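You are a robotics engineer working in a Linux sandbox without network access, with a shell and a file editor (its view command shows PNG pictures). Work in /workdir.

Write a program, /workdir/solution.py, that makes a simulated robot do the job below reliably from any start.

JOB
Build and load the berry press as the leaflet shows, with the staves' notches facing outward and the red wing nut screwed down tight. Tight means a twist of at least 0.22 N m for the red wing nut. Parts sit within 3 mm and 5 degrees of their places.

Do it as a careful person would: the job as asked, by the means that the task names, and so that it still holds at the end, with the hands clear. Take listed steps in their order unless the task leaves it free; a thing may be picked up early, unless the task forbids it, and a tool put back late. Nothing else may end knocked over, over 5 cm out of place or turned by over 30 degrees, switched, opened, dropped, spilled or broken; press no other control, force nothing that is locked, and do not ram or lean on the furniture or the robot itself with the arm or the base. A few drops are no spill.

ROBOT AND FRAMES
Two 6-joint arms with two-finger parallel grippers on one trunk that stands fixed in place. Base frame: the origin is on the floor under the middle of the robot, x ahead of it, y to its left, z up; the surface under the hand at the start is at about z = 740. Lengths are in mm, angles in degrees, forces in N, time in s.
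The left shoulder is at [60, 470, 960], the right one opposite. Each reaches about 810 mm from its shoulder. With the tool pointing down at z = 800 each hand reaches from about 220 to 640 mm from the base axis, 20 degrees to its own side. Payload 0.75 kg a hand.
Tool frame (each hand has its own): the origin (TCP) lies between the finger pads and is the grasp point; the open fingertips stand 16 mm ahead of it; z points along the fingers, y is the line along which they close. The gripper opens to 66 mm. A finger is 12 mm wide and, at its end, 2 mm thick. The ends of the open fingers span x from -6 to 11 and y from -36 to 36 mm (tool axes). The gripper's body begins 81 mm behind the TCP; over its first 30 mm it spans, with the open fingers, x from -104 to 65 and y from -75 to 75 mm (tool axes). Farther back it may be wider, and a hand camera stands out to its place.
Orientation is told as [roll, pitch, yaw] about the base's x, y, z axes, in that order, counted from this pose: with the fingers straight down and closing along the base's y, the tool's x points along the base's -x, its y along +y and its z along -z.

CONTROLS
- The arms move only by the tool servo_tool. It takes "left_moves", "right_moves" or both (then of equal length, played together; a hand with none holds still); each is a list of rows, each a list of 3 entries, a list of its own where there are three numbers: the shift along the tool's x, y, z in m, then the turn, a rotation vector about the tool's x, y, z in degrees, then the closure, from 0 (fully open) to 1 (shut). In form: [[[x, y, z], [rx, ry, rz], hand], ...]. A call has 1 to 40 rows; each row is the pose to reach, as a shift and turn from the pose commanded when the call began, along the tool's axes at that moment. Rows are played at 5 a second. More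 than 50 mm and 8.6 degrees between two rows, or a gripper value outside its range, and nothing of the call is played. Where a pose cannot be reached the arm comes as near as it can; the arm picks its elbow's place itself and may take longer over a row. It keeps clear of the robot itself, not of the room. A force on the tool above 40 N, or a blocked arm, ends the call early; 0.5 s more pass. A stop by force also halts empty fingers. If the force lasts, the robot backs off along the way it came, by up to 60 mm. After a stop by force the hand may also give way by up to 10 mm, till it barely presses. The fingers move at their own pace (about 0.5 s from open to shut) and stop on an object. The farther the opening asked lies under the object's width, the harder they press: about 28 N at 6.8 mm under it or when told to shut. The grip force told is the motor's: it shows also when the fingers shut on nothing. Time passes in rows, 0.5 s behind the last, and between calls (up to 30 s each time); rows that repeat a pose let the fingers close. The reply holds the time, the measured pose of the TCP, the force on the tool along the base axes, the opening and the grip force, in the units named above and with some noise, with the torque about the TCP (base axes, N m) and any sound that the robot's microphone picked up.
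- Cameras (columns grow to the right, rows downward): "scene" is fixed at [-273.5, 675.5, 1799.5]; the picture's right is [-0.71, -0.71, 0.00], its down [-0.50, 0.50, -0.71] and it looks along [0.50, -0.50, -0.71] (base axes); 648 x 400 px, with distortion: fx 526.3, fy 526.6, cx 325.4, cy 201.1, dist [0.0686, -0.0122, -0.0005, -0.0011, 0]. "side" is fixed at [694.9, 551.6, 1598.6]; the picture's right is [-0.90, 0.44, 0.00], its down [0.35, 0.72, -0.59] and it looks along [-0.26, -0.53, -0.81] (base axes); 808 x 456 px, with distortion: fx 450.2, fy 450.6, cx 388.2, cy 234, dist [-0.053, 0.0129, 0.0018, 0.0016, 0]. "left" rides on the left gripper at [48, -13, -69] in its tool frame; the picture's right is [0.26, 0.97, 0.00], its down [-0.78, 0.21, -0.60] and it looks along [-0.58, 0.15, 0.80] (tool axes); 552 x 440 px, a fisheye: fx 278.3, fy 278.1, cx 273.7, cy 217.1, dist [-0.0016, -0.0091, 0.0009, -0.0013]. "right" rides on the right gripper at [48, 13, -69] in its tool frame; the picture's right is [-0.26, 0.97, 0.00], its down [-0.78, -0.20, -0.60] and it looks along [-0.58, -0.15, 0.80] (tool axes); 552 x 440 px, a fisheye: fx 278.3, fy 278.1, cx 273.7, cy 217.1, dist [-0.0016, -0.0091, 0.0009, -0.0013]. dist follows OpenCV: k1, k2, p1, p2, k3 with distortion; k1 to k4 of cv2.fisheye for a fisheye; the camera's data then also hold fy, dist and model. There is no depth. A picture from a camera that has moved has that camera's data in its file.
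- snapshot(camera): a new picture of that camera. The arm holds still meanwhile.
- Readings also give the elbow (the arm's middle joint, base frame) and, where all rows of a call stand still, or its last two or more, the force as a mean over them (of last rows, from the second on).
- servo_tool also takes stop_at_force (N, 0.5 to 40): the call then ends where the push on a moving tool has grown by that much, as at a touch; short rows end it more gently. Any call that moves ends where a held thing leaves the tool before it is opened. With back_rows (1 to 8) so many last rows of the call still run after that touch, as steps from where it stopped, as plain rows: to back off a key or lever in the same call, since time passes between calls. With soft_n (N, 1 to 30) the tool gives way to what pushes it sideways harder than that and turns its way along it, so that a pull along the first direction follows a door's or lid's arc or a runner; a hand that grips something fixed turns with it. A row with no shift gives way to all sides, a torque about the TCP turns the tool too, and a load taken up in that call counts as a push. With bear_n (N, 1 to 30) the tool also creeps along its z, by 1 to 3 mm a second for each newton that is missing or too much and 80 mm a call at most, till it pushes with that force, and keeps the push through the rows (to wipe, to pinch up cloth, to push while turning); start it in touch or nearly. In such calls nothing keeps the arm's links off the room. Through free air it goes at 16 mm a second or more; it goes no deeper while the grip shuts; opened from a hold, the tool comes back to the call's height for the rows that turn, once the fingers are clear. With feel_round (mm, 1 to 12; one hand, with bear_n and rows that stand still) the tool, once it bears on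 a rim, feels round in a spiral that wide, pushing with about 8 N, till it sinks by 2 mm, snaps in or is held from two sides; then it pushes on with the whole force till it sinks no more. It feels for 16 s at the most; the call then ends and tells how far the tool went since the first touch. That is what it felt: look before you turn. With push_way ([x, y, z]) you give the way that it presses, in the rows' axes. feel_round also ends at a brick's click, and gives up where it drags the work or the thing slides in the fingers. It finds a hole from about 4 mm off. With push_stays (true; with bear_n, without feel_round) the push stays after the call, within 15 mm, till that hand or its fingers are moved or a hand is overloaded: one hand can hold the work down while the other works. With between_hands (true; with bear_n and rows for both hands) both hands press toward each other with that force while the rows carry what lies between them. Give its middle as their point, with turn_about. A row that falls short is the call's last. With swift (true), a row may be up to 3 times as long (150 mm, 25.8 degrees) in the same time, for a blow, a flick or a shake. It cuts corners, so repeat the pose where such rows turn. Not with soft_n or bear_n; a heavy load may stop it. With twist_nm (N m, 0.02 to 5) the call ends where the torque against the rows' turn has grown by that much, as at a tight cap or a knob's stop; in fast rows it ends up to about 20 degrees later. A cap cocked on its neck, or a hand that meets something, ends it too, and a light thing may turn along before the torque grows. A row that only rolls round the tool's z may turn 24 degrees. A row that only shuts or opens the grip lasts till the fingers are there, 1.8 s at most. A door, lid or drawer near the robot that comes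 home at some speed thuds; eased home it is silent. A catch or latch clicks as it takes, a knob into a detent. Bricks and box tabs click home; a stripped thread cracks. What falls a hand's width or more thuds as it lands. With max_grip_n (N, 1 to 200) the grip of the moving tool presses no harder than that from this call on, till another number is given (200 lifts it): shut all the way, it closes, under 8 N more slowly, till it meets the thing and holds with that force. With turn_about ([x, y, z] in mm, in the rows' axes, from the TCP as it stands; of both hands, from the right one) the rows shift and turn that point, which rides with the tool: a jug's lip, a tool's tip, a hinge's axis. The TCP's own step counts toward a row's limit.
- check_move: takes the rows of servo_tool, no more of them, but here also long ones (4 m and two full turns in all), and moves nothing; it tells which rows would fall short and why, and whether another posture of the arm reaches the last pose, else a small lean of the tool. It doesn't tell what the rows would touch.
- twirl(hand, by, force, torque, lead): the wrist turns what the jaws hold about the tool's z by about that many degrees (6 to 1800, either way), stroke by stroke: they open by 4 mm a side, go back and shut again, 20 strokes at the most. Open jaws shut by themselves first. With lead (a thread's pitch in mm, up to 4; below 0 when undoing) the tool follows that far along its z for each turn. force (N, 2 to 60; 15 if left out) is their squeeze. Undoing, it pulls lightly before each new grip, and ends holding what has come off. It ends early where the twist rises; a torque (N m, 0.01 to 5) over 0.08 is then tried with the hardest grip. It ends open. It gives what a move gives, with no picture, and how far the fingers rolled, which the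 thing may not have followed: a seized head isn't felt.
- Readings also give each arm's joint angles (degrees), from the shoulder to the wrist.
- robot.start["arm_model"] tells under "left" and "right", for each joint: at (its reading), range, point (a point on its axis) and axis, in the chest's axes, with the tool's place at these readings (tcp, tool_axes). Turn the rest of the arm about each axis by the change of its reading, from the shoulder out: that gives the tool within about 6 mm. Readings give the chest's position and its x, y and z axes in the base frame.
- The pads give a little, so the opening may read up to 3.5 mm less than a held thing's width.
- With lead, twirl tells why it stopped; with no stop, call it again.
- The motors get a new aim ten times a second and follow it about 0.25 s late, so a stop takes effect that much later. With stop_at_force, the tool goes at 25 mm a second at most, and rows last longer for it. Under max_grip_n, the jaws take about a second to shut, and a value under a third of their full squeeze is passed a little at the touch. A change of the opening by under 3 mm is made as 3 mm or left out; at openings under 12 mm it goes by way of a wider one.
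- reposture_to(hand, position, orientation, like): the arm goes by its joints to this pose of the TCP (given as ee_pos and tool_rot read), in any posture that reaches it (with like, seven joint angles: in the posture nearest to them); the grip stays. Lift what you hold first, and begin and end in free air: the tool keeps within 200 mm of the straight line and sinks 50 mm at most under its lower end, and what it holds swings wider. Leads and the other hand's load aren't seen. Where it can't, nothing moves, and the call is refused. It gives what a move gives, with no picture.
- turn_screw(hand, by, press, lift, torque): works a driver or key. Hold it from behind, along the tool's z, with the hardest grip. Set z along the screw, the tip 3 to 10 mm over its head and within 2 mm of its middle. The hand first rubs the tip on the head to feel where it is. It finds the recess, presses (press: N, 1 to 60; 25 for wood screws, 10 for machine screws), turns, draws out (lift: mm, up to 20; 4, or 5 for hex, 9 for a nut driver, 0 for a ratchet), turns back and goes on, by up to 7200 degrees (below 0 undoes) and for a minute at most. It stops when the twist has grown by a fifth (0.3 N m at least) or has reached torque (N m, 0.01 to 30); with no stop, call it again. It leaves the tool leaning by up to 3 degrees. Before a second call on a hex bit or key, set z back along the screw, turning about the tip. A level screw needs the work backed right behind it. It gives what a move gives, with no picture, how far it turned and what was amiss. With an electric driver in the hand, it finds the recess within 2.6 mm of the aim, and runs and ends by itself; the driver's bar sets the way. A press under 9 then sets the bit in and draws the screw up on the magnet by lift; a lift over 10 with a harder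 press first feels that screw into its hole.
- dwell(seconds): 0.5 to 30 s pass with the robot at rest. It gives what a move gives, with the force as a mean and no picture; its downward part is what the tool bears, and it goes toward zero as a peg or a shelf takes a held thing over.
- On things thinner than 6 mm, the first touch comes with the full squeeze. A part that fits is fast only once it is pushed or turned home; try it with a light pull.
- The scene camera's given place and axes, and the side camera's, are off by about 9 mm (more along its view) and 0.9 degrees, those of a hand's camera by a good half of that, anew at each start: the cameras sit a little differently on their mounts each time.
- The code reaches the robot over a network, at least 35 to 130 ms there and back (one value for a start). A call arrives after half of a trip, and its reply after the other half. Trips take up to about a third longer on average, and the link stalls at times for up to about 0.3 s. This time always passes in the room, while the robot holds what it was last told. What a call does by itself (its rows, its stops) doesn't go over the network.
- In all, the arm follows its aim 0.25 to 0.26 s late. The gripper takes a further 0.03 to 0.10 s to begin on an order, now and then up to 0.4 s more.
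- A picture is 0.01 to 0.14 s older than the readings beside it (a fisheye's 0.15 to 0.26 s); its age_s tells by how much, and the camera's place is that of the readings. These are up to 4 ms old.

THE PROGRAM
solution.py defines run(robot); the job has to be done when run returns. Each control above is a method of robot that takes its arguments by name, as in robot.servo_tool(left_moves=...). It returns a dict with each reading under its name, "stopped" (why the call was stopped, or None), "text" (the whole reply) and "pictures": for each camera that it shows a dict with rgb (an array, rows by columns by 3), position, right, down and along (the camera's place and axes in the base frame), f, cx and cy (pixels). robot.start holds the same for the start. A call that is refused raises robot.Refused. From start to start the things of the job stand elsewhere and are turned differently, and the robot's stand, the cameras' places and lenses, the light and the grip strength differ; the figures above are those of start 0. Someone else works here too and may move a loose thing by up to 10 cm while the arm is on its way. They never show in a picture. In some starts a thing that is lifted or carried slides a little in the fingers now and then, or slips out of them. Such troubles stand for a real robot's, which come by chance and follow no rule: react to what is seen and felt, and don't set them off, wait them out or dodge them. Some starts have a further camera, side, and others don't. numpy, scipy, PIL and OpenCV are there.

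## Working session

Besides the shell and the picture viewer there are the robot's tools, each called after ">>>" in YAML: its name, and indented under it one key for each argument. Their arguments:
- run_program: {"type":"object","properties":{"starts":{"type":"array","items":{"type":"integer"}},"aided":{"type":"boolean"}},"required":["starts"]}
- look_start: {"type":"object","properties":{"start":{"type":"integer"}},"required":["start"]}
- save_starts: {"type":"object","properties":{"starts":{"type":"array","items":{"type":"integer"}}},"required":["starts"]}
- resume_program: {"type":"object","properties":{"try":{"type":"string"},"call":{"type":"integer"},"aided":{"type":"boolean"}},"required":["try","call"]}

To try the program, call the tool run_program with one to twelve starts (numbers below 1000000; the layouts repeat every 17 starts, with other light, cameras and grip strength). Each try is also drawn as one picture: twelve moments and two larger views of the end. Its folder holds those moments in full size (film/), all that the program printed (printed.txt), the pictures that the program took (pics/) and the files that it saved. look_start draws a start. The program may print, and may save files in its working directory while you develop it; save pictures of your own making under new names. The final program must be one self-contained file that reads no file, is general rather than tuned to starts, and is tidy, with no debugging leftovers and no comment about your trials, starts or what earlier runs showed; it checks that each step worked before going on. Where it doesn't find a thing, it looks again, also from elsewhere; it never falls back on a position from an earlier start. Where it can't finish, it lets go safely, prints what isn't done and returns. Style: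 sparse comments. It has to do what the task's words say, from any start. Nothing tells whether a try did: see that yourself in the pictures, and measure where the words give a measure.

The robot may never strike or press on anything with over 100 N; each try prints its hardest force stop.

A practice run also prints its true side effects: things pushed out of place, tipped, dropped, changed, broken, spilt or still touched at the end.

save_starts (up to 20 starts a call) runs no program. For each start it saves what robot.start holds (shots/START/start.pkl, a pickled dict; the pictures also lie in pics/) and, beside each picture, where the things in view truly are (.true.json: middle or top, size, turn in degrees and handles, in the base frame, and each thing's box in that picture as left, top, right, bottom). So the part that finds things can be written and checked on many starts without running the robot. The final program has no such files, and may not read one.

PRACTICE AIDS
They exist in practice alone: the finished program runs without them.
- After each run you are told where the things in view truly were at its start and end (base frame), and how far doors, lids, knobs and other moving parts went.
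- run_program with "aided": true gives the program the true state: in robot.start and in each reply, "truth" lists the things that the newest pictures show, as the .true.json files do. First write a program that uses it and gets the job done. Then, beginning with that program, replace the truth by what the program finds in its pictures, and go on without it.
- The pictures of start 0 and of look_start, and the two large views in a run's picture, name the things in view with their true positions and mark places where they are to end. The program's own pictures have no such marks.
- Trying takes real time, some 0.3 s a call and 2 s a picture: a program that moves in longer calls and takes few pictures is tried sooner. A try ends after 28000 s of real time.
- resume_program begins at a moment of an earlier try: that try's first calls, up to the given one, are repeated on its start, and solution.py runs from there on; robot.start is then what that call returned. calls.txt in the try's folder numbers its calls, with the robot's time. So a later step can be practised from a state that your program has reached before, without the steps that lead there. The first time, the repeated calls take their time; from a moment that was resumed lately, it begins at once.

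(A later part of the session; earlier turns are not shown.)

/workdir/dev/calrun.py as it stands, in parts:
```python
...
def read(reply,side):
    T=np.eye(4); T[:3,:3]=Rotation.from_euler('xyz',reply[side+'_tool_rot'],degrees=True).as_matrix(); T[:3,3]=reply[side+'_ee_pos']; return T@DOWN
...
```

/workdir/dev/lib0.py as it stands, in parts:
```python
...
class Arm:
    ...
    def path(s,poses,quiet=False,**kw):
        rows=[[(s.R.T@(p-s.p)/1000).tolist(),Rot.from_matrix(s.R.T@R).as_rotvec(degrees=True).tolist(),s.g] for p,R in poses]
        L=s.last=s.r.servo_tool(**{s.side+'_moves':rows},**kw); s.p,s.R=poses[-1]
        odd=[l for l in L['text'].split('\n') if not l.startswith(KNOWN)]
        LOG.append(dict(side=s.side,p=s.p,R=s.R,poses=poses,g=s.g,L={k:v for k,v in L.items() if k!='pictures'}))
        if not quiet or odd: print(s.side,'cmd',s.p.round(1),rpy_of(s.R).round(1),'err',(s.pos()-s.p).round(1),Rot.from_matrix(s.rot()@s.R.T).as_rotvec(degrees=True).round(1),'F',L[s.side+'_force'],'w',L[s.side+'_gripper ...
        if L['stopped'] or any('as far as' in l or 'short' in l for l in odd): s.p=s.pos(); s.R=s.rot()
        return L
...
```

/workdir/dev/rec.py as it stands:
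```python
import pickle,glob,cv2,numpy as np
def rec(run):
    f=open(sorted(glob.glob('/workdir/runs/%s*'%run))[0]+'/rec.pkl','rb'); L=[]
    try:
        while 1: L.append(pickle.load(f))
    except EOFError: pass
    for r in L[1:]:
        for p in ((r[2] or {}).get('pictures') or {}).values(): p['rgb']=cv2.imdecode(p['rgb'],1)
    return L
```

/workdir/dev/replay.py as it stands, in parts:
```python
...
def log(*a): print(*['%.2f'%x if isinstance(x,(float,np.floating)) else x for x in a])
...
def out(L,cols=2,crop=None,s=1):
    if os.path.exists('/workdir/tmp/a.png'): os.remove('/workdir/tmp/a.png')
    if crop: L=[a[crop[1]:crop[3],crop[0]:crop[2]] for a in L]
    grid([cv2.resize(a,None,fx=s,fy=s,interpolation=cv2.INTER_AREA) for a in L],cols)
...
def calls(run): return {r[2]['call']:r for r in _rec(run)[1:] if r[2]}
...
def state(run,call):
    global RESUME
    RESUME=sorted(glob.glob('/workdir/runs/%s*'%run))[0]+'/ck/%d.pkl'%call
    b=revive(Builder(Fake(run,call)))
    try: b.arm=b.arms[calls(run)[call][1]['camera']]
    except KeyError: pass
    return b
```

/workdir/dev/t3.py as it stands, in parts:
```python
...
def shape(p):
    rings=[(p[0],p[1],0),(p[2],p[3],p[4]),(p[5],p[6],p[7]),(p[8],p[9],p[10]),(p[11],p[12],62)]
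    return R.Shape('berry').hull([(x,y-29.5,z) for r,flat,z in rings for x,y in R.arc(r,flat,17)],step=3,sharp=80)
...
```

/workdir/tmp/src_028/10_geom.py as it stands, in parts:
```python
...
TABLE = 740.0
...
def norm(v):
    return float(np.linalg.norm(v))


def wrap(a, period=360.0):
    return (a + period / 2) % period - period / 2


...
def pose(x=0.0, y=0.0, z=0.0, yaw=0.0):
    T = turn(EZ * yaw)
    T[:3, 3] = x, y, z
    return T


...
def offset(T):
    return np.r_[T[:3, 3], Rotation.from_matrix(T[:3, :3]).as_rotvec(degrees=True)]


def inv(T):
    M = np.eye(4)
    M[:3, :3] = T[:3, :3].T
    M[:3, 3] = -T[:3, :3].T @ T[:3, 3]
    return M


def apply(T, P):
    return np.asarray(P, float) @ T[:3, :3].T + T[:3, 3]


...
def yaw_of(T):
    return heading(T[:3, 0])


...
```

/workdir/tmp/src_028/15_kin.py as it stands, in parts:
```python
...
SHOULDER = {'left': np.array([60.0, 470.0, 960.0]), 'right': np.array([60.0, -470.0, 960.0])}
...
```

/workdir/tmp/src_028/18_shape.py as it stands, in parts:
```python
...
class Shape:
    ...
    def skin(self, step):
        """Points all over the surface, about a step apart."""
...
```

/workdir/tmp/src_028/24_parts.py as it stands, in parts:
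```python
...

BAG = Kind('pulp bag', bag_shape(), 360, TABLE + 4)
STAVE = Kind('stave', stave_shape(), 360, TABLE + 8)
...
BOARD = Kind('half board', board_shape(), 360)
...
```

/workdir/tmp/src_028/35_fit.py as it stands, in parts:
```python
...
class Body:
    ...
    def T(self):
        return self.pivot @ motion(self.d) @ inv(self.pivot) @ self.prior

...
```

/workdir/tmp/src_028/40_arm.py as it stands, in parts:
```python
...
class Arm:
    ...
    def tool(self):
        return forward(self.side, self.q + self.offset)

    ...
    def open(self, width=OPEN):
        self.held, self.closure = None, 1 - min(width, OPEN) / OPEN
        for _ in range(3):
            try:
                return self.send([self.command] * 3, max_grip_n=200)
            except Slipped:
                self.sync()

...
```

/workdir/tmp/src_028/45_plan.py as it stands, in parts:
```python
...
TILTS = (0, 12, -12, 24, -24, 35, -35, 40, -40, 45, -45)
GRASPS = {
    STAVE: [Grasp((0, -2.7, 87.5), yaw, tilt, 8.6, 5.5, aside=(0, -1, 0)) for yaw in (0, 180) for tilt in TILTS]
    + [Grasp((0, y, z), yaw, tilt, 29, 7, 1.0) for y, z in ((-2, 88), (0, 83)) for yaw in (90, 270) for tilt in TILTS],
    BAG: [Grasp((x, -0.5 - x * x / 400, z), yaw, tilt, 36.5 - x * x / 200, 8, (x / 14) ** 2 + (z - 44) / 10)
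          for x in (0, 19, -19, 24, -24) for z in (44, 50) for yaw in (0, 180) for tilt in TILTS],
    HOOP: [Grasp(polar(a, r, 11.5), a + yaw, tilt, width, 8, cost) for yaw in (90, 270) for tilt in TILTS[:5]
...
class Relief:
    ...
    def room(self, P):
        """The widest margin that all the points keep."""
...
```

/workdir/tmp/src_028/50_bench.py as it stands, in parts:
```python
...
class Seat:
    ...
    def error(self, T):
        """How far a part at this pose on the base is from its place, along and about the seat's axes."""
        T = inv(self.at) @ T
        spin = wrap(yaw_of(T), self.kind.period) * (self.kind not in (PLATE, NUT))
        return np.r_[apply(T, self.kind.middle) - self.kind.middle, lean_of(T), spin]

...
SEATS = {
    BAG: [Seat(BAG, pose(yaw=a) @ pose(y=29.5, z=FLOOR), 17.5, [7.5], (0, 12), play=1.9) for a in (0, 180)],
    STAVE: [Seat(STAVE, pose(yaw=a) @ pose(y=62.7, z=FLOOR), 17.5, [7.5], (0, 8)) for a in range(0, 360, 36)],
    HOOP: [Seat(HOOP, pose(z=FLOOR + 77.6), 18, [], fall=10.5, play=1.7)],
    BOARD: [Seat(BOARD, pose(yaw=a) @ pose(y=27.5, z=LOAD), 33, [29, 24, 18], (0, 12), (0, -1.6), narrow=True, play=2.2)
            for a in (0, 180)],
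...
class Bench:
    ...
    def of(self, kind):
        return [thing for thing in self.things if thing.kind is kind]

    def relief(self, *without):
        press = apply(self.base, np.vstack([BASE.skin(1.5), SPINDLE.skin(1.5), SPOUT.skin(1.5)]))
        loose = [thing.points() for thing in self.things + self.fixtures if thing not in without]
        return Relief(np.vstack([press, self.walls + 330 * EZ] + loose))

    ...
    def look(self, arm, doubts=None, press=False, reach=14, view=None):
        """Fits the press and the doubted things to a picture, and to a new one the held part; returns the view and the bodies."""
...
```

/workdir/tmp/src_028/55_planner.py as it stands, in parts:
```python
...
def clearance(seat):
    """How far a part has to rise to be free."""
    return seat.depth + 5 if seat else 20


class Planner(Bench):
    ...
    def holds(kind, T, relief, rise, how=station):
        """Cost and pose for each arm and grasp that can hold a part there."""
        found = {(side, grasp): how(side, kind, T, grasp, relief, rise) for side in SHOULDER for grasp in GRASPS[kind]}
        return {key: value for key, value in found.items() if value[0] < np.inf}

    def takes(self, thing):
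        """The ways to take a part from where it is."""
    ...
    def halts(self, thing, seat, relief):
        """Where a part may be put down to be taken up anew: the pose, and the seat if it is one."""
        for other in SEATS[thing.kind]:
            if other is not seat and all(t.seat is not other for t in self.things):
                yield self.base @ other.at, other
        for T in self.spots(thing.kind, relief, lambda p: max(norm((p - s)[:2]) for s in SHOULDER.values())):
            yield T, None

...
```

```bash
cd /workdir && for s in 54 55 56 57 58 59; do W=135 ./lg 027_start$s '(seated) pulp' | sed 's/pulp bag //; s/ base .*//; s/score //' | head -6; done; ./lg 028_start61 | awk '/plan pulp/{f=1} f' | grep -v 'settled\|arrived' | head -52
```

```text
[98 188] seated 0.80 [0.3 -0.8 0 0 1.2] TRUE [0.3 -0.9 1.4] yaw 1.0 tilt 0
[121 227] seated 0.65 [-0.7 1.9 0 0 -0.2] AMISS TRUE [-0.2 1.9 1.4] yaw -1.0 tilt 0
[139 254] seated 0.84 [-0.6 0.1 0 0 -0.3] TRUE [-1.2 1 1.4] yaw -0.0 tilt 0
[82 160] seated 0.74 [-0.8 -0.3 0 0 -1] TRUE [-0.8 -0.4 1.4] yaw -1.0 tilt 0
[109 201] seated 0.63 [1.1 0.4 0 0 0.3] TRUE [0.9 0 1.4] yaw 0.0 tilt 0
[71 125] seated 0.84 [-1.3 1.7 0 0 -1.3] AMISS TRUE [-0.5 1.1 1.4] yaw -1.4 tilt 0
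[90 148] seated 0.65 [0.3 -0.8 0 0 -2.1] TRUE [1.7 -1.7 1.4] yaw -4.4 tilt 0
[119 189] seated 0.49 [1.4 1.7 0 0 0.3] AMISS TRUE [1.5 2 1.4] yaw -0.4 tilt 0
[141 218] seated 0.65 [0.8 0.4 0 0 -2.1] TRUE [3.6 -0.6 1.4] yaw -4.4 tilt 0
[169 253] seated 0.83 [-0.2 -0.5 0 0 0.6] TRUE [-0.3 -0.1 1.4] yaw -0.4 tilt 0
[189 280] seated 0.64 [0.5 0.4 0 0 0.7] TRUE [0.6 0.2 1.4] yaw -0.4 tilt 0
[136 277] seated 0.76 [0.4 1.4 0 0 2.2] TRUE [0.2 1 1.4] yaw 2.6 tilt 0
[182 336] seated 0.57 [1.3 0 0 0 -5] AMISS TRUE [2.8 -0.3 1.4] yaw -5.4 tilt 0
[211 371] seated 0.70 [-0.6 0.1 0 0 2.2] TRUE [-0.4 -0.3 1.4] yaw 2.6 tilt 0
[236 406] seated 0.64 [0.2 2.2 0 0 -0.4] AMISS TRUE [0 2 1.4] yaw -0.4 tilt 0
[259 431] seated 0.54 [1.3 2.2 0 0 -0.5] AMISS TRUE [0 2 1.4] yaw -0.4 tilt 0
[285 470] seated 0.61 [1.3 2 0 0 -0.4] AMISS TRUE [1.3 1.3 1.4] yaw -0.4 tilt 0
[144 297] seated 0.81 [1.5 0.5 0 0 0] TRUE [0.9 0.6 1.4] yaw 0.7 tilt 0
[179 359] seated 0.58 [2.5 1.4 0 0 -1.1] AMISS TRUE [2.9 0.7 1.4] yaw -0.3 tilt 0
[212 399] seated 0.71 [-2.2 -2.7 0 0 -2.2] AMISS TRUE [-1.9 -3.5 1.4] yaw -2.3 tilt 0
[238 429] seated 0.81 [-0.8 -0.9 0 0 -0.1] TRUE [-0.4 -0.7 1.4] yaw 0.7 tilt 0
[81 155] seated 0.71 [-0.1 -1.2 0 0 -3.6] AMISS TRUE [1.4 -0.9 1.4] yaw -4.8 tilt 0
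[104 180] seated 0.78 [-1.3 0 0 0 0] TRUE [-0.5 0.2 1.4] yaw -0.8 tilt 0
[127 216] seated 0.58 [0.7 0.9 0 0 0.1] TRUE [1.4 -0.1 1.4] yaw -0.8 tilt 0
[82 152] plan pulp bag 0 cost 6.7 66 [194, 220]
[82 152] move right 135 lean 24 [336.9 -215.5 744] [387.7 84.8 790] True
[86 164] sight pulp bag score 0.60 merit 0.11 [-0.2 0.2 0 0 0 -0.3] [-0.4 -0.1 3.5 -0.2 0.2 0]
[91 171] gripped 34.50 33.62 33.20 [0.1 0.8 -1.7 0.1 -0.1 0]
[95 182] grip 0.61 0.69 [0.4 -0.6 1.8 0.4 2.6 -1]
[95 182] aim 0.74 [-0.5 -0.6 -0.5 -0.2 0.3 0.1]
[99 186] grip 0.71 0.73 [0 0 -0.1 0 0.1 0]
[99 186] aim 0.70 [-0.2 0.1 -0.4 -0.1 0.1 0.1]
[99 186] gate [-0.3 0.1 0.3 -0.1 0.4 0.1]
[100 189] sunk to 7.50 [1.1 0.8 -4.8 0.2 0.1 0] [-5.7 -7.7 1]
[102 190] grip 0.70 0.73 [0.1 0 0.1 0 0 -0.1]
[102 190] aim 0.71 [0.2 -0.1 0.2 0.1 0.1 0.1]
[102 190] gate [-0.5 -0.2 0.7 -0.1 0.4 0]
[103 192] sunk to 0.50 [-1 -1 -2.3 -0.4 0.8 -0.3] [-0.1 1.2 1.9]
[109 199] PLACED pulp bag score 0.84 [1.9 1 -0.2 1.2 -0.9]
[109 199] seated pulp bag score 0.82 [2.1 0.8 0 0 -1.1] AMISS TRUE [1.2 0.6 0] yaw -0.9 tilt 0 base [-2.1 -2.5]
[109 199] plan pulp bag 0 cost 7.1 66 [66]
[109 199] move left 190 lean 24 [388.3 82.5 790] [387.7 84.8 790] True
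[112 208] sight pulp bag score 0.85 merit 0.68 [-0.3 0.1 -0.1 0.5 0.1 -0.3] [0.7 -0.6 0.2 0 0.2 -0.2]
[116 213] gripped 33.50 33.62 33.40 [0.4 0.7 0.6 -0.2 -0.1 0]
[120 217] grip 0.62 0.78 [-1.1 0.2 -1.2 0.1 1.4 0]
[120 217] aim 0.65 [0.3 0.1 -0.1 -0.1 0 -0.4]
[120 217] gate [0.3 2.7 0.7 1.9 -0.1 0.8]
[122 218] grip 0.78 0.78 [0 0 -0.1 0 0.1 0]
[122 218] aim 0.66 [0.1 -0.2 0 0 0 0.1]
[122 218] gate [0.4 -0.1 0 -0.1 0.1 0.1]
[123 220] sunk to 0.50 [0.7 0.5 -2.1 0.1 0.3 0.3] [1.6 -1.9 3.8]
[129 227] PLACED pulp bag score 0.86 [-2 0.7 -0.3 0.4 1.4]
[129 227] seated pulp bag score 0.86 [-2.1 0.6 0 0 1.5] AMISS TRUE [-2.9 1 0] yaw 2.1 tilt 0 base [-2.1 -2.5]
[129 227] plan pulp bag 0 cost 7.1 66 [64]
[129 227] move left 190 lean 24 [388.6 86.8 790] [387.7 84.8 790] True
[131 229] sight pulp bag score 0.84 merit 0.67 [-0.1 -0.1 0 -0.1 -0.5 0.3] [0.3 -0.5 0.2 0.1 0.1 0]
[136 236] gripped 34.00 33.62 32.70 [0.8 -0.8 0.4 0 -0.3 -0.1]
[139 238] grip 0.59 0.76 [-0.9 0.7 -1.3 -0.2 2.4 0.6]
[139 238] aim 0.66 [0.3 0.2 -0.3 -0.1 0 -0.1]
[139 238] gate [0.1 2.6 0.9 2.4 -0.1 -0.6]
[141 240] grip 0.79 0.79 [-0.1 0.1 -0.1 0 0.1 0]
[141 240] aim 0.69 [-0.2 0 0 -0.1 0 -0.2]
[141 240] gate [0 0.1 -0.3 0.3 0.2 0.1]
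[142 241] sunk to 0.50 [0.5 0.5 -0.8 0.3 0.1 0.1] [-2.8 2.3 2.2]
[147 246] PLACED pulp bag score 0.85 [-1.5 -0.1 -0.3 1.2 -0.5]
[147 246] seated pulp bag score 0.85 [-1.9 -0.3 0 0 -0.4] AMISS TRUE [-1.7 0.2 0] yaw 0.1 tilt 0 base [-2.1 -2.5]
[147 246] plan pulp bag 0 cost 7.1 66 [56]
[147 246] move left 190 lean 24 [387.7 86.7 790] [387.7 84.8 790] True
[149 248] sight pulp bag score 0.85 merit 0.62 [0.2 -0.1 0 0.1 -0.6 0.2] [-0.5 -0.2 0.1 0.1 0.2 -0.1]
[149 248] fine after all pulp bag [-1.7 -0.3 0 0.6 -0.3] TRUE [-1.7 0.2 0] yaw 0.1 tilt 0 base [-2.1 -2.5]
[149 248] plan pulp bag 1 cost 9.3 55 [220]
[149 248] move right 214 lean 35 [406.8 -217.5 744] [329.2 92.1 790] True
[152 256] sight pulp bag score 0.53 merit 0.08 [1.1 -0.2 0 0 0 0] [0.1 0.5 2.8 -0.1 -0.1 0]
[157 263] gripped 35.50 33.62 33.00 [-0.2 -0.6 1.9 -0.8 -0.2 0]
[161 272] grip 0.53 0.66 [0.4 0.6 2.2 -0.5 -4.4 -0.6]
[161 272] aim 0.75 [-0.4 0.2 -0.7 -0.2 0.2 -0.2]
```

```bash
cd /workdir && head -c 1500 dev/bt.py; echo; echo ------; cat dev/replay.py; echo -----; cat dev/mkins.py; echo ----; cat dev/ins.py; cat dev/ed.py; cat dev/ov.py
```

```text
"""bt.py RUN calls: true board and staves in the true press frame, vs estimate"""
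from replay import *
import sys,replay
replay.log=lambda *a:None
run=sys.argv[1]; first=True
for c in map(int,sys.argv[2:]):
    o=calls(run)[c][2]; tr=o['truth']; tr=tr.get('things',tr) if isinstance(tr,dict) else tr
    b=state(run,c); arm=b.arm
    base=[x for x in tr if x['name']=='press base']
    if base: B=pose(*base[0]['centre'][:2],TABLE,base[0]['yaw'])@pose(y=8.4)
    if first: print(base[0], offset(b.base)); first=False
    st=sorted((round(heading(p)),np.hypot(*p[:2]),x['tilt']) for x in tr if 'stave' in x['name'] for p in [apply(inv(B),x['centre'])])
    bd=[x for x in tr if 'board' in x['name']]
    v,bo=b.look(arm,{t:(0.7,0.7,0.5,0.7,0.7,1) for t in b.things if t.seat},True,6); E=inv(b.base)@v.tool@arm.grip
    print(c,'true',*[(apply(inv(B),x['centre'])-[0,0,132],round(wrap(x['yaw']-yaw_of(B),180),1),x['tilt']) for x in bd],'est',apply(E,BOARD.middle)-[0,0,132],'yaw %.1f'%wrap(yaw_of(E),180),'up',np.degrees(E[:2,2]),' '.join('%d:%.1f/%d'%s for s in st if s[0]*apply(E,BOARD.middle)[1]>0))

------
"""state(run,call) -> builder at that checkpoint, whose arms' picture() gives the recorded one"""
from tools import *
from rec import rec as _rec
import functools,time
use(globals()); exec(open('/workdir/dev/harness.py').read())
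def log(*a): print(*['%.2f'%x if isinstance(x,(float,np.floating)) else x for x in a])
SHOWN=[]
def overlay(view,bodies,s=2,label=''):
    B=list(bodies.values()) if isinstance(bodies,dict) else bodies; th=solids(view,B); G=[]
    for b in B:
        for sh,at in b.parts if b.seen else ():
            t=Trace(view,sh,b.placed(view)@at,th); G+=[(t.uv[t.rim],(0,255,255) if b.held else (0,0,255)),(t.uv[~t.rim],(255,255,0) if b.held else (255,0,255))]
    return draw(view.pic['rgb'],G,s=s,label=label)
def show(view,bodies): SHOWN.append((view,bodies))
def out(L,cols=2,crop=None,s=1):
    if os.path.exists('/workdir/tmp/a.png'): os.remove('/workdir/tmp/a.png')
    if crop: L=[a[crop[1]:crop[3],crop[0]:crop[2]] for a in L]
    grid([cv2.resize(a,None,fx=s,fy=s,interpolation=cv2.INTER_AREA) for a in L],cols)
@functools.lru_cache(3)
def calls(run): return {r[2]['call']:r for r in _rec(run)[1:] if r[2]}
class Fake(_Rec):
    start=pickle.load(open('/workdir/shots/0/start.pkl','rb'))
    def __init__(s,run,call): s.run,s.call=run,call
    def snapshot(s,camera): return calls(s.run)[s.call][2]
def state(run,call):
    global RESUME
    RESUME=sorted(glob.glob('/workdir/runs/%s*'%run))[0]+'/ck/%d.pkl'%call
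    b=revive(Builder(Fake(run,call)))
    try: b.arm=b.arms[calls(run)[call][1]['camera']]
    except KeyError: pass
    return b
-----
"""mkins.py RUN... : notes the inspect moments of aided runs with the truth in the true base frame -> tmp/ins.pkl"""
from replay import *
import sys,re
P='/workdir/tmp/ins.pkl'; D=pickle.load(open(P,'rb')) if os.path.exists(P) else {}
for pat in sys.argv[1:]:
  for d in sorted(glob.glob('/workdir/runs/%s*'%pat)):
    run=os.path.basename(d); L=open(d+'/log.txt').read(); C=calls(run)
    marks={m[2]:int(m[1]) for m in re.finditer(r'\[(\d+) \d+\] MARK (.*?) real',L)}
    if 'stave' not in marks: continue
    TR=lambda c:(lambda tr:tr.get('things',tr) if isinstance(tr,dict) else tr)(C[c][2]['truth'])
    snaps=[c for c,r in C.items() if r[0]=='snapshot']
    b=state(run,max(c for c in snaps if c<=marks['stave'])); seen={}
    for c in snaps:
        if marks['pulp bag']<c<=marks['stave']:
            for x in TR(c):
                p=apply(inv(b.base),x['centre'])
                if 'stave' in x['name'] and np.hypot(*p[:2])<85 and p[2]<99 and not x['tilt']: seen[round((heading(p)-18)/36)%10]=x['centre'][:2]
    k=np.array(list(seen)); X=np.array(list(seen.values()),float)
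    f=lambda v:(np.array([v[:2]+polar(v[2]+18+36*i,v[3])[:2] for i in k])-X).ravel()
    r=least_squares(f,[*b.base[:2,3],yaw_of(b.base),63]); B=pose(*r.x[:2],TABLE,r.x[2])
    print(run,len(k),'base',change(b.base,B)[[0,1,5]],'r %.1f rms %.2f'%(r.x[3],r.fun.std()))
    for m in re.finditer(r'\[(\d+) \d+\] (seated|gate) (.*?)( score|\[)',L):
        c=int(m[1]); D[run,c]=dict(what=m[2],kind=m[3],B=B,truth=[x for x in TR(c) if 'stave' not in x['name']],snap=C[c][2],side=C[c][1]['camera'])
    calls.cache_clear()
for k in [k for k,v in D.items() if v['kind']=='stave' or (v['what']=='gate' and not any('bag' in x['name'] and x['centre'][2]>822 for x in v['truth']))]: del D[k]
for (run,c),v in list(D.items()):
    pass
pickle.dump(D,open(P,'wb')); print(len(D))
----
"""evaluation of inspect against the truth"""
from replay import *
import replay,sys
replay.log=lambda *a:None
D=pickle.load(open('/workdir/tmp/ins.pkl','rb'))
def load_state(key):
    run,c=key; v=D[key]
    class F(replay.Fake):
        def snapshot(s,camera): return v['snap']
    replay.RESUME='/workdir/runs/%s/ck/%d.pkl'%key
    b=replay.revive(replay.Builder(F(run,c))); b.arm=b.arms[v['side']]; return b
def true_pose(v,b,t):
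    p=apply(inv(b.base)@t.T,t.kind.middle); word=t.kind.name.split()[-1]
    c=[x for x in v['truth'] if word in x['name'] and norm((apply(inv(v['B']),x['centre'])-p)[:2])<12]
    if not c: return None
    S=v['B']@t.seat.at
    return np.r_[apply(inv(S),c[0]['centre'])[:2]-t.kind.middle[:2]*(t.kind is BOARD and 0),wrap(c[0]['yaw']-yaw_of(S),180)]
def evaluate(name,verbose=False,how=None):
    R=[]
    for key,v in D.items():
        if v['what']!='seated' or v['kind']!=name: continue
        b=load_state(key); seated=[t for t in b.things if t.kind.name==name and t.seat]
        thing=min(seated,key=lambda t:norm(t.seat.error(inv(b.base)@t.T)))
        before={t:t.T for t in seated}; replay.SHOWN.clear()
        (how or replay.Builder.inspect)(b,b.arm,thing)
        for t in seated:
            tru=true_pose(v,b,t)
            if tru is None or t.T is before[t]: continue
            e=t.seat.error(inv(b.base)@t.T)[[0,1,4]]; sc=replay.SHOWN[-1][1][t].score
            R.append((t is thing,*(e-tru),sc,*tru))
            if verbose: print(key,v['side'][0],'lean %2.0f'%lean_of(b.arm.tool@DOWN),'seated' if t is thing else 'mate  ','%.2f'%sc,e,tru,'<<<'*int(norm((e-tru)[:2])>1.5 or abs((e-tru)[2])>2))
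    R=np.array(R)
    for w in (1,0):
        r=R[R[:,0]==w]
        if len(r): print(name,'seated' if w else 'mate  ',len(r),'mean',r[:,1:4].mean(0).round(2),'rms',np.sqrt((r[:,1:4]**2).mean(0)).round(2),'max',abs(r[:,1:4]).max(0),'score %.2f'%r[:,4].mean())
    return R
if __name__=='__main__':
    np.set_printoptions(precision=2)
    for n in sys.argv[1:]: evaluate({'bag':'pulp bag','board':'half board'}.get(n,n),os.environ.get('V'))
def edit(p,*pairs):
    p='/workdir/'+p; s=open(p).read()
    for a,b in pairs:
        assert s.count(a)==1,(p,s.count(a),a); s=s.replace(a,b)
    open(p,'w').write(s)
def between(p,a,b,new):
    p='/workdir/'+p; s=open(p).read(); i=s.index(a); j=s.index(b,i+1) if b else len(s); open(p,'w').write(s[:i]+new+s[j:])
"""ov.py RUN cols scale name... [CROP=l,t,r,b env, in 2x px]"""
import sys,glob,os,cv2
from tools import grid
d=sorted(glob.glob('/workdir/runs/%s*'%sys.argv[1]))[0]; s=float(sys.argv[3]); L=[]
crop=[int(x) for x in os.environ.get('CROP','100,200,1004,880').split(',')]
for n in sys.argv[4:]:
    for f in sorted(glob.glob(f'{d}/ov/{int(n):03d}_*'))[-1:]:
        a=cv2.imread(f)[crop[1]:crop[3],crop[0]:crop[2]]; a=cv2.resize(a,None,fx=s,fy=s,interpolation=cv2.INTER_AREA); cv2.putText(a,n,(4,14),0,.5,(0,255,255)); L.append(a)
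if os.path.exists('/workdir/tmp/a.png'): os.remove('/workdir/tmp/a.png')
grid(L,int(sys.argv[2]))
```

```bash
cd /workdir/dev && cat > bg.py <<'EOF'
"""bg.py RUN : held bag at the last gate, estimate against truth, and the truth after release"""
from replay import *
import sys,re,replay
replay.log=lambda *a:None
np.set_printoptions(precision=1,suppress=True)
OUT=[]
for d in sorted(glob.glob('/workdir/runs/%s*'%sys.argv[1])):
    run=os.path.basename(d); L=open(d+'/log.txt').read(); C=calls(run)
    TR=lambda c:(lambda tr:tr.get('things',tr) if isinstance(tr,dict) else tr)(C[c][2]['truth'])
    last=None
    for m in re.finditer(r'\[(\d+) \d+\] (seated|gate|MARK) (.*?)( score|\[| real)',L):
        c=int(m[1])
        if m[2]=='MARK' and m[3]=='pulp bag': break
        if m[2]=='gate': last=c
        if m[2]=='seated':
            b=state(run,last); arm=b.arm; g=arm.grasp
            base=[x for x in TR(last)+TR(c) if x['name']=='press base'][0]
            B=pose(*base['centre'][:2],TABLE,yaw_of(b.base))@pose(y=8.4)
            v,bo=b.look(arm,{},True,6); E=v.tool@arm.grip
            seat=min(SEATS[BAG],key=lambda s:norm((b.base@s.at-E)[:2,3])); e=seat.error(inv(b.base)@E)
            def tru(k):
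                x=min([x for x in TR(k) if 'bag' in x['name']],key=lambda x:norm(apply(inv(B@seat.at),x['centre'])[:2]))
                return np.r_[apply(inv(B@seat.at),x['centre'])-[0,0,31],wrap(x['yaw']-yaw_of(B),180),x['tilt']]
            up=(inv(b.base@seat.at)@E)[:2,2]
            P=apply(g.T,[4,0,8]); z=g.T[:3,2]
            print(run[4:],last,arm.side[0],'gx %3.0f z %2.0f toolx %+.0f zx %+.1f'%(P[0],P[2],np.sign(g.T[0,0]),z[0]),'est',e[[0,1,2,4]],'up',np.degrees(up),'true',tru(last),'after',tru(c)[[0,1,3]])
    calls.cache_clear()
EOF
python3 bg.py 028 | sed -E 's/ +/ /g'
```

```text
start60 75 l gx -19 z 44 toolx +1 zx +0.4 est [-0.3 1.1 9.1 0.3] up [0. 0.3] true [-0.9 1.1 10. 0.4 1. ] after [-1.9 0.2 0.4]
start60 98 l gx 24 z 50 toolx +1 zx -0.4 est [ 0.3 -0.6 7. 0.3] up [-0.6 -0.5] true [ 1.6 -0.9 8. 0.4 1. ] after [ 1.5 -1.9 0.4]
start61 102 r gx 24 z 44 toolx -1 zx -0.4 est [-0.2 0.2 5.8 0. ] up [ 0.1 -0.4] true [0.2 0.4 6. 0.1 3. ] after [ 1.2 0.6 -0.9]
start61 122 l gx -24 z 44 toolx +1 zx +0.4 est [-0. -0.4 3. -0.1] up [ 0.1 -0.1] true [-1.7 0.2 4. 0.1 2. ] after [-2.9 1. 2.1]
start61 141 l gx -24 z 44 toolx +1 zx +0.4 est [-0. -0.1 3.3 -0.1] up [-0.3 -0.3] true [-0.8 0.3 4. -0.9 3. ] after [-1.7 0.2 0.1]
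start61 167 r gx -24 z 50 toolx +1 zx +0.6 est [ 0.3 -0.2 10.3 0.4] up [ 0.9 -0.1] true [ 0.5 -0.9 10. 1.1 4. ] after [ 3.5 -0.5 -0.9]
start61 194 l gx -24 z 50 toolx +1 zx +0.4 est [-0.6 0.3 1.6 0.1] up [-0.2 -0.4] true [-0.6 -0. 3. 0.1 2. ] after [-2.6 -0.3 2.1]
start61 214 l gx -24 z 44 toolx +1 zx +0.2 est [ 0.6 -0. 3.1 -0.9] up [-0.1 -0. ] true [ 1.4 0.2 4. -0.9 1. ] after [ 1.5 -0.8 0.1]
start62 97 l gx -24 z 44 toolx +1 zx +0.2 est [-0.1 0. 7.1 -0. ] up [-0.2 0.1] true [-0.4 -1. 8. -0.5 5. ] after [-3.3 0.2 2.5]
start62 113 l gx -24 z 44 toolx +1 zx +0.4 est [0.3 0.3 2.9 0. ] up [-0. -0.2] true [ 0.6 -0.1 3. 0.5 2. ] after [-0.4 -1. -0.5]
start62 155 l gx -24 z 50 toolx +1 zx +0.2 est [0.1 0.3 7.1 0.1] up [-0.2 0.1] true [-0. 0.2 8. 0.5 3. ] after [-0.3 -2.8 0.5]
start62 176 l gx -24 z 50 toolx +1 zx +0.2 est [ 0.3 0.1 3.2 -0.1] up [0.5 0.2] true [-0.1 -0.8 4. 0.5 3. ] after [-0.2 -1.8 0.5]
start63 118 r gx 24 z 44 toolx -1 zx -0.4 est [ 0.4 -0.8 -0.2 -0.1] up [ 0.7 -0. ] true [ 1.3 -0.9 0. 0.5 0. ] after [ 1.3 -0.9 0.5]
start63 148 r gx -19 z 50 toolx -1 zx +0.6 est [-0.8 0.8 4.1 0.4] up [-0.9 0.5] true [-2.6 1.1 5. -0.5 0. ] after [-1.7 0. -0.5]
start63 167 l gx -24 z 44 toolx +1 zx +0.2 est [ 0.5 -0.1 1.5 -0.6] up [ 0.3 -1. ] true [-0.7 0.2 1. 0.5 1. ] after [-0.7 0.2 1.5]
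start64 122 l gx 24 z 44 toolx -1 zx -0.6 est [-0.4 1. 7.7 -0. ] up [0. 0.] true [ 0.4 0.9 9. -0.1 1. ] after [ 1.4 -1.1 -0.1]
start64 146 l gx -24 z 44 toolx +1 zx +0.2 est [ 0.1 0.3 2.9 -0.2] up [-0.2 0. ] true [ 0.4 0.9 4. -0.1 1. ] after [-1.6 0.9 -0.1]
start64 191 l gx -19 z 44 toolx +1 zx +0.4 est [ 0.5 -0.6 7.4 0.1] up [-0.1 -0.3] true [ 0.8 0.1 9. -0.1 0. ] after [ 0.8 0.1 -0.1]
start65 165 r gx 19 z 44 toolx -1 zx -0.4 est [ 0.6 -0. 6.9 0.2] up [-0.3 0.3] true [ 1.2 -0.8 8. 3.8 10. ] after [1.1 1.2 0.8]
start65 185 r gx 24 z 44 toolx -1 zx -0.4 est [ 0.5 -0. 3.6 -0.1] up [ 0.2 -0.1] true [ 0.2 -0.8 5. 0.8 2. ] after [1.2 0.2 1.8]
start65 209 r gx 24 z 44 toolx -1 zx -0.4 est [ 0.7 -0.2 3.3 0.1] up [0.2 0.2] true [ 0.2 -0.8 4. 0.8 1. ] after [0.2 0.2 2.8]
start65 239 r gx -19 z 50 toolx -1 zx +0.6 est [ 0.3 -0.5 8.1 -0.3] up [ 0.6 -0.4] true [-1. -0.1 9. -0.2 2. ] after [-2. -0.2 -0.2]
start65 264 l gx -24 z 50 toolx +1 zx +0.2 est [ 0.1 0.1 3.6 -1. ] up [-0.1 -0.2] true [-0. -0.1 4. -0.2 1. ] after [-1. -0.1 0.8]
start66 78 r gx 24 z 44 toolx -1 zx -0.6 est [-0.4 -0.4 8.5 0.8] up [-0.3 -0.9] true [ 0. -0.7 9. 0.1 1. ] after [ 1.1 -1.6 0.1]
start66 119 r gx -19 z 50 toolx -1 zx +0.6 est [-0.2 -0.6 5.3 -0.5] up [0.1 0.1] true [2.7 0.3 4. 2.1 4. ] after [-1.3 0.9 1.1]
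start66 138 l gx -19 z 50 toolx +1 zx +0.4 est [-0.2 -1.4 1.3 -0.2] up [-0.5 -1.1] true [-0.1 -1. 2. -0.9 1. ] after [-1.2 -0.1 -0.9]
start67 85 r gx 24 z 44 toolx -1 zx -0.4 est [-0.3 0.5 7.4 0.3] up [-0.1 0.5] true [0.9 1.1 7. 0.7 1. ] after [ 1.9 1.1 -0.3]
start67 105 r gx 24 z 44 toolx -1 zx -0.4 est [ 0.4 -0.4 2. 0.1] up [-0.1 -0.2] true [0.8 0.1 2. 0.7 1. ] after [ 0.8 -0.9 0.7]
start67 131 r gx -19 z 50 toolx -1 zx +0.4 est [-0.1 -0.2 6.3 0.2] up [-0.3 0.2] true [ 0.4 -1.1 7. 0.7 1. ] after [-0.5 -0.1 0.7]
```

```bash
cd /workdir/dev && cat > t66.py <<'EOF'
from replay import *
b=state('028_start66',483)
print('base',offset(b.base),'front',b.front)
for t in b.things: 
    if t.kind is not STAVE: print(t.kind.name,offset(t.T)[[0,1,2,5]],bool(t.seat))
seat=sorted(SEATS[BOARD],key=lambda s:-norm((b.base@s.at)[:3,3]-SHOULDER['left']))[1]
thing=[t for t in b.of(BOARD) if not t.seat][0]
picks=b.takes(thing); relief=b.relief(thing)
ends=b.holds(BOARD,b.base@seat.at,relief,clearance(seat))
G=GRASPS[BOARD]; nm=lambda k:(k[0][0],G.index(k[1])//11*30,TILTS[G.index(k[1])%11])
print([(nm(k),round(picks[k][0],1)) for k in sorted(picks,key=lambda k:picks[k][0])[:14]])
print([(nm(k),round(ends[k][0],1)) for k in sorted(ends,key=lambda k:ends[k][0])[:14]])
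n=0
for T,there in b.halts(thing,seat,relief):
    n+=1
    if n<12 or n%40==0: print(offset(T)[[0,1,5]])
print(n)
EOF
python3 t66.py; cd ..; ./lg 028_start66 'plan half|move |SNAG|seated half' | tail -9
```

```text
base [391.6 105.  740.    0.    0.  -96.1] front 261.5
hoop [390.9 105.1 867.6  84.3] True
pulp bag [361.7 106.6 790.   83.7] True
pulp bag [419.6 101.1 790.  -95.3] True
wing nut [ 546.7 -316.8  740.    35.6] False
plate [ 510.8 -180.4  740.     6. ] False
block [615.7 123.  740.  160.3] False
block [ 659.7 -100.9  740.     8.7] False
half board [418.9 102.1 852.  -96.1] True
half board [ 407.6 -310.1  740.   100.7] False
[(('r', 270, 0), np.float64(0.5)), (('r', 300, 0), np.float64(0.5)), (('r', 240, 0), np.float64(0.5)), (('r', 330, 0), np.float64(0.6)), (('r', 210, 0), np.float64(0.6)), (('r', 0, 0), np.float64(0.6)), (('r', 270, 12), np.float64(0.7)), (('r', 300, 12), np.float64(0.7)), (('r', 240, 12), np.float64(0.7)), (('r', 330, 12), np.float64(0.7)), (('r', 210, 12), np.float64(0.7)), (('r', 0, 12), np.float64(0.7)), (('r', 240, -12), np.float64(0.8)), (('r', 330, -12), np.float64(0.8))]
[(('l', 90, 12), np.float64(1.8)), (('l', 270, -24), np.float64(2.0)), (('l', 270, -12), np.float64(2.2)), (('l', 120, 12), np.float64(2.4)), (('l', 240, -24), np.float64(2.7)), (('l', 120, 24), np.float64(2.8)), (('l', 60, 12), np.float64(2.8)), (('l', 300, -24), np.float64(2.9)), (('l', 90, 24), np.float64(3.0)), (('l', 270, -35), np.float64(3.5)), (('l', 90, 35), np.float64(3.6)), (('l', 150, 24), np.float64(3.7)), (('l', 270, -40), np.float64(4.0)), (('l', 60, 24), np.float64(4.2))]
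[454. -20.   0.]
[494.   0.   0.]
[494.   0.  45.]
[494.   0.  90.]
[ 494.    0. -135.]
[474. -20.   0.]
[514.   0.   0.]
[514.   0.  45.]
[514.   0.  90.]
[514.   0. 135.]
[ 514.    0. -135.]
[534. -20.  45.]
[554.  20.  90.]
[554. -40. -45.]
[ 594.    0. -135.]
[594.  20.  45.]
[594.  40. 135.]
[594. -60.  45.]
[ 634.  -20. -135.]
[314. 260.   0.]
[354. 260. 180.]
[ 594. -120.  -45.]
[534. 180. 180.]
[314. 300.  90.]
[ 554.  180. -135.]
[ 394. -280.  180.]
[574. 180. 180.]
[314. 320. 180.]
[334. 320. -90.]
[ 394.  300. -135.]
[ 414. -300.   45.]
[ 374. -320.  180.]
[ 434. -300.  -45.]
[ 354. -340.   90.]
[414. 320. -45.]
[374. 340. -45.]
[ 334. -360.  -90.]
1061
[363 597] move left 25 lean 0 [348.2 430.2 740] [391.6 105 867.6] True
[383 629] plan half board 0 cost 21.8 12 [93, 97]
[383 629] move right 49 lean 35 [292.6 -277.7 740] [364.2 107.9 852] True
[407 671] SNAGGED (2.8354089470078487, 6.6754778794262455)
[442 709] seated half board score 0.76 [0 -0.4 0 0 0.1] TRUE [0 0 0] yaw -0.9 tilt 0 base [-3.2 -3.9]
[442 709] plan half board 0 cost 4.2 12 [34, 97]
[442 709] move left 34 lean 12 [364.6 107.9 852] [418.9 102.1 852] True
[483 770] seated half board score 0.80 [-0.6 -0.4 0 0 0.3] TRUE [-0.8 0.2 0] yaw 0.1 tilt 0 base [-3.2 -3.9]
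[483 770] plan half board 1 cost inf 29 [97]
```

View /workdir/runs/028_start65/film.png

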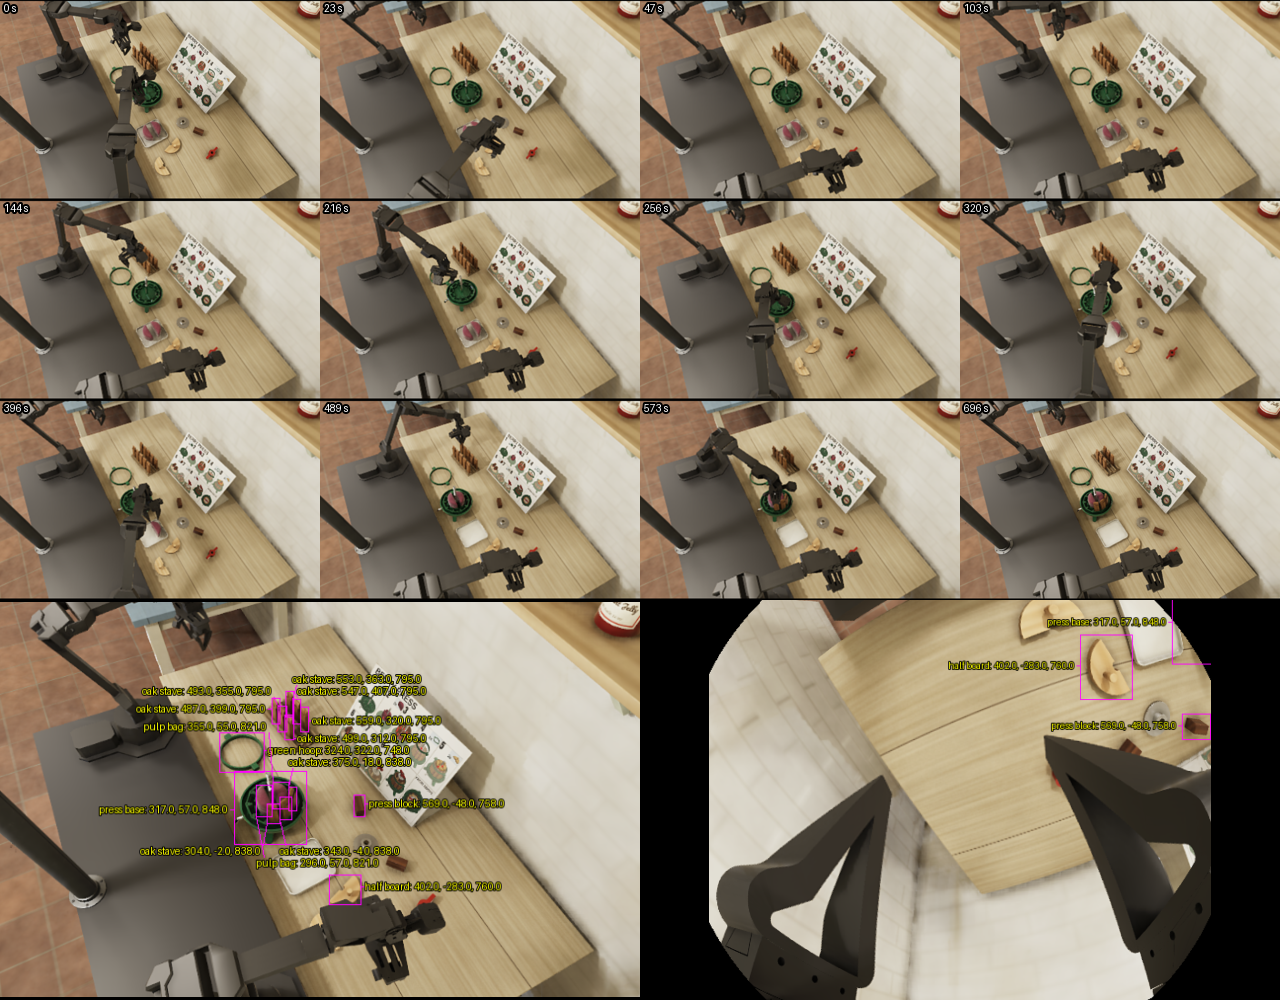

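```bash
cd /workdir/dev && cat >> t66.py <<'EOF'
print([ (f.kind.name,offset(f.T)[[0,1,5]]) for f in b.fixtures])
import time; t0=time.time()
cloud=BOARD.shape.skin(4)*[1,1,0]
res=[]
for x in range(260,640,20):
  for y in range(-200,260,20):
    p=np.array([x,y,TABLE])
    if max(norm((p-s)[:2]) for s in SHOULDER.values())>720: continue
    for yaw in range(0,360,30):
        T=pose(*p,yaw); r=relief.room(apply(T,cloud))
        if r>=7.5:
            H=b.holds(BOARD,T,relief,20)
            L=min([v[0] for k,v in H.items() if k[0]=='left'],default=np.inf); Le=min([v[0]+ends[k][0] for k,v in H.items() if k in ends],default=np.inf)
            R=min([v[0] for k,v in H.items() if k[0]=='right'],default=np.inf)
            if L+R<np.inf: res.append((x,y,yaw,r,round(L,1),round(Le,1),round(R,1)))
print(time.time()-t0,len(res))
for r in sorted(res,key=lambda r:r[4]+r[6])[:25]: print(*r)
print([(nm(k),round(ends[k][0],1)) for k in sorted(ends,key=lambda k:ends[k][0])[14:]])
EOF
python3 t66.py | tail -29 | sed 's/np.float64//g'
```

```text
1061
[('rack', array([571.7, 383.4,  81.1])), ('tray', array([ 373.2, -126.2,   88.7]))]
34.13450908660889 174
260 -40 60 12 0.5 3.8 0.5
260 -40 90 7.5 0.5 3.9 0.5
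260 -40 210 7.5 0.5 4.9 0.5
260 -40 240 12 0.5 3.6 0.5
260 -40 270 12 0.5 3.0 0.5
260 -20 0 7.5 0.5 2.9 0.5
260 -20 30 18 0.5 2.9 0.5
260 -20 60 12 0.5 3.8 0.5
260 -20 90 7.5 0.5 3.9 0.5
260 -20 150 7.5 0.5 3.7 0.5
260 -20 180 18 0.5 3.4 0.5
260 -20 210 18 0.5 3.6 0.5
260 -20 240 18 0.5 3.0 0.5
260 -20 270 18 0.5 3.2 0.5
260 -20 300 7.5 0.5 3.4 0.5
260 0 30 12 0.5 3.1 0.5
260 0 60 7.5 0.5 3.8 0.5
260 0 90 12 0.5 3.9 0.5
260 0 120 12 0.5 3.4 0.5
260 0 150 18 0.5 3.1 0.5
260 0 180 7.5 0.5 2.4 0.5
260 0 210 12 0.5 2.4 0.5
260 0 240 18 0.5 3.5 0.5
260 -80 90 7.5 0.7 4.7 0.5
260 -80 270 7.5 0.7 5.3 0.5
[(('l', 300, -35), (4.6)), (('l', 300, -40), (5.1)), (('l', 240, -35), (5.3)), (('r', 300, -40), (5.4)), (('l', 270, -45), (5.5)), (('r', 300, -35), (5.9)), (('l', 240, -12), (6.2)), (('l', 240, -40), (6.3)), (('l', 210, -24), (6.7)), (('l', 30, 24), (7.2)), (('l', 120, 35), (7.5)), (('l', 90, 40), (7.9)), (('r', 300, -45), (8.4)), (('l', 300, -45), (8.6)), (('r', 120, 35), (8.8))]
```

```bash
cd /workdir && grep -h "held dropped" runs/*/log.txt -B3 --with-filename | grep -v 'settled\|arrived' | sed -E 's/ +/ /g; s/runs.//; s/.log.txt//; s/; the commanded.*//' | grep -E 'gripped|STOPPED|RECOVER' | cut -c1-130 | head -50; cd dev; cat > t.py <<'EOF'
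from replay import *
C=calls('028_start65')
L=[]
for c in (360,362,364,366):
    p=C[c][2]['pictures']['left']; a=p['rgb'] if p['rgb'].ndim==3 else cv2.imdecode(p['rgb'],1)
    L.append(np.ascontiguousarray((255*(a[::-1,::-1,::-1]/255.)**.7).astype(np.uint8)))
tr=C[360][2]['truth']; tr=tr.get('things',tr) if isinstance(tr,dict) else tr
print([x for x in tr if x['tilt']])
out(L,2,(40,90,520,440),1.2)
EOF
python3 t.py
```

```text
018_start0-[137 207] gripped 35.60 33.62 16.00 [ 1.1 -1.2 -0.1 0.1 -0.2 0. ]
018_start0-[139 211] STOPPED stopped in row 5 (right hand): the held thing left the tool
018_start0:[139 211] RECOVER pulp bag held dropped [ 333.8 -144.3 888.3] 0.00
018_start12-[327 486] gripped 7.40 8.60 25.30 [-0.4 0.8 0.7 0.3 0.6 -0. ]
018_start12-[329 490] STOPPED stopped in row 3 (left hand): the held thing left the tool
018_start12:[329 490] RECOVER stave held dropped [530.2 239.4 942.4] 0.00
019_start7-[84 144] gripped 36.10 34.70 15.80 [ 0.8 -0. -0.6 -0.1 -0.2 -0. ]
019_start7-[86 148] STOPPED stopped in row 4 (right hand): the held thing left the tool
019_start7:[86 148] RECOVER pulp bag held dropped [ 240.3 -254.8 923.5] 0.00
021_start19-[50 93] gripped 36.00 34.70 15.80 [ 0.1 -0. -1.8 0. 0.1 0.2]
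021_start19-[52 98] STOPPED stopped in row 8 (left hand): the held thing left the tool
021_start19:[52 98] RECOVER pulp bag held dropped [ 366.7 -30.4 1020.8] 0.00
022_start27-[191 303] gripped 34.30 33.62 16.20 [ 1. 2.3 -1.5 0.2 0.1 -0.1]
022_start27-[193 307] STOPPED stopped in row 5 (left hand): the held thing left the tool
022_start27:[193 307] RECOVER pulp bag held dropped [322. 51.6 983.8] 7.00
023_start25-[318 431] gripped 34.10 33.62 15.70 [-0.6 -0.3 -0.4 0. 0.2 -0.1]
023_start25-[320 434] STOPPED stopped in row 1 (left hand): the held thing left the tool
023_start25:[320 434] RECOVER pulp bag held dropped [467.1 191.5 873. ] 0.00
023_start27-[250 354] gripped 34.60 33.62 16.30 [ 0.1 -1.3 0.1 -0.9 -0.3 -0.2]
023_start27-[252 358] STOPPED stopped in row 5 (left hand): the held thing left the tool
023_start27:[252 358] RECOVER pulp bag held dropped [379.2 109.7 989.5] 0.00
024_start39-[322 497] gripped 24.60 24.50 24.00 [ 0.6 -0.6 -0.3 0.2 -0.4 -0.2]
024_start39-[324 500] STOPPED stopped in row 1 (left hand): the held thing left the tool
024_start39:[324 500] RECOVER hoop held dropped [352.8 471.5 787.8] 0.00
024_start42-[445 710] gripped 14.40 15 33.30 [ 0.3 -0.2 -0.8 0. 0.1 -0.1]
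024_start42-[447 714] STOPPED stopped in row 5 (left hand): the held thing left the tool
024_start42:[447 714] RECOVER half board held dropped [349.7 14.7 908.1] 0.00
024_start42-[461 737] gripped 14.40 15 33.20 [ 0.4 -0.7 -0.3 -0.2 0. -0.2]
024_start42-[463 740] STOPPED stopped in row 5 (left hand): the held thing left the tool
024_start42:[463 740] RECOVER half board held dropped [358.7 14.6 914.3] 0.00
024_start43-[481 752] gripped 24.80 24.50 24.50 [-1.1 -0.6 -0.6 0. 0.6 0. ]
024_start43-[483 756] STOPPED stopped in row 6 (left hand): the held thing left the tool
024_start43:[483 756] RECOVER hoop held dropped [379.8 423.8 913.9] 0.00
025_start46-[336 544] gripped 24.60 24.50 31.20 [-0.2 -0.1 0.2 0.2 0.7 -0. ]
025_start46-[338 549] STOPPED stopped in row 9 (left hand): the held thing left the tool
025_start46:[338 549] RECOVER hoop held dropped [393.3 307.8 964.3] 0.00
028_start65-[352 599] gripped 7.50 8.60 28.20 [ 1. -0.5 0.7 0.1 -0.2 0.1]
028_start65-[354 604] STOPPED stopped in row 11 (left hand): the held thing left the tool
028_start65:[354 604] RECOVER stave held dropped [504.6 348.2 966.5] 0.00
[{'name': 'oak stave', 'centre': [513.0, 406.0, 762.0], 'size': [29.0, 14.0, 95.0], 'yaw': -172.0, 'tilt': 90, 'foot_top_z': [748.0, 777.0]}]
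```

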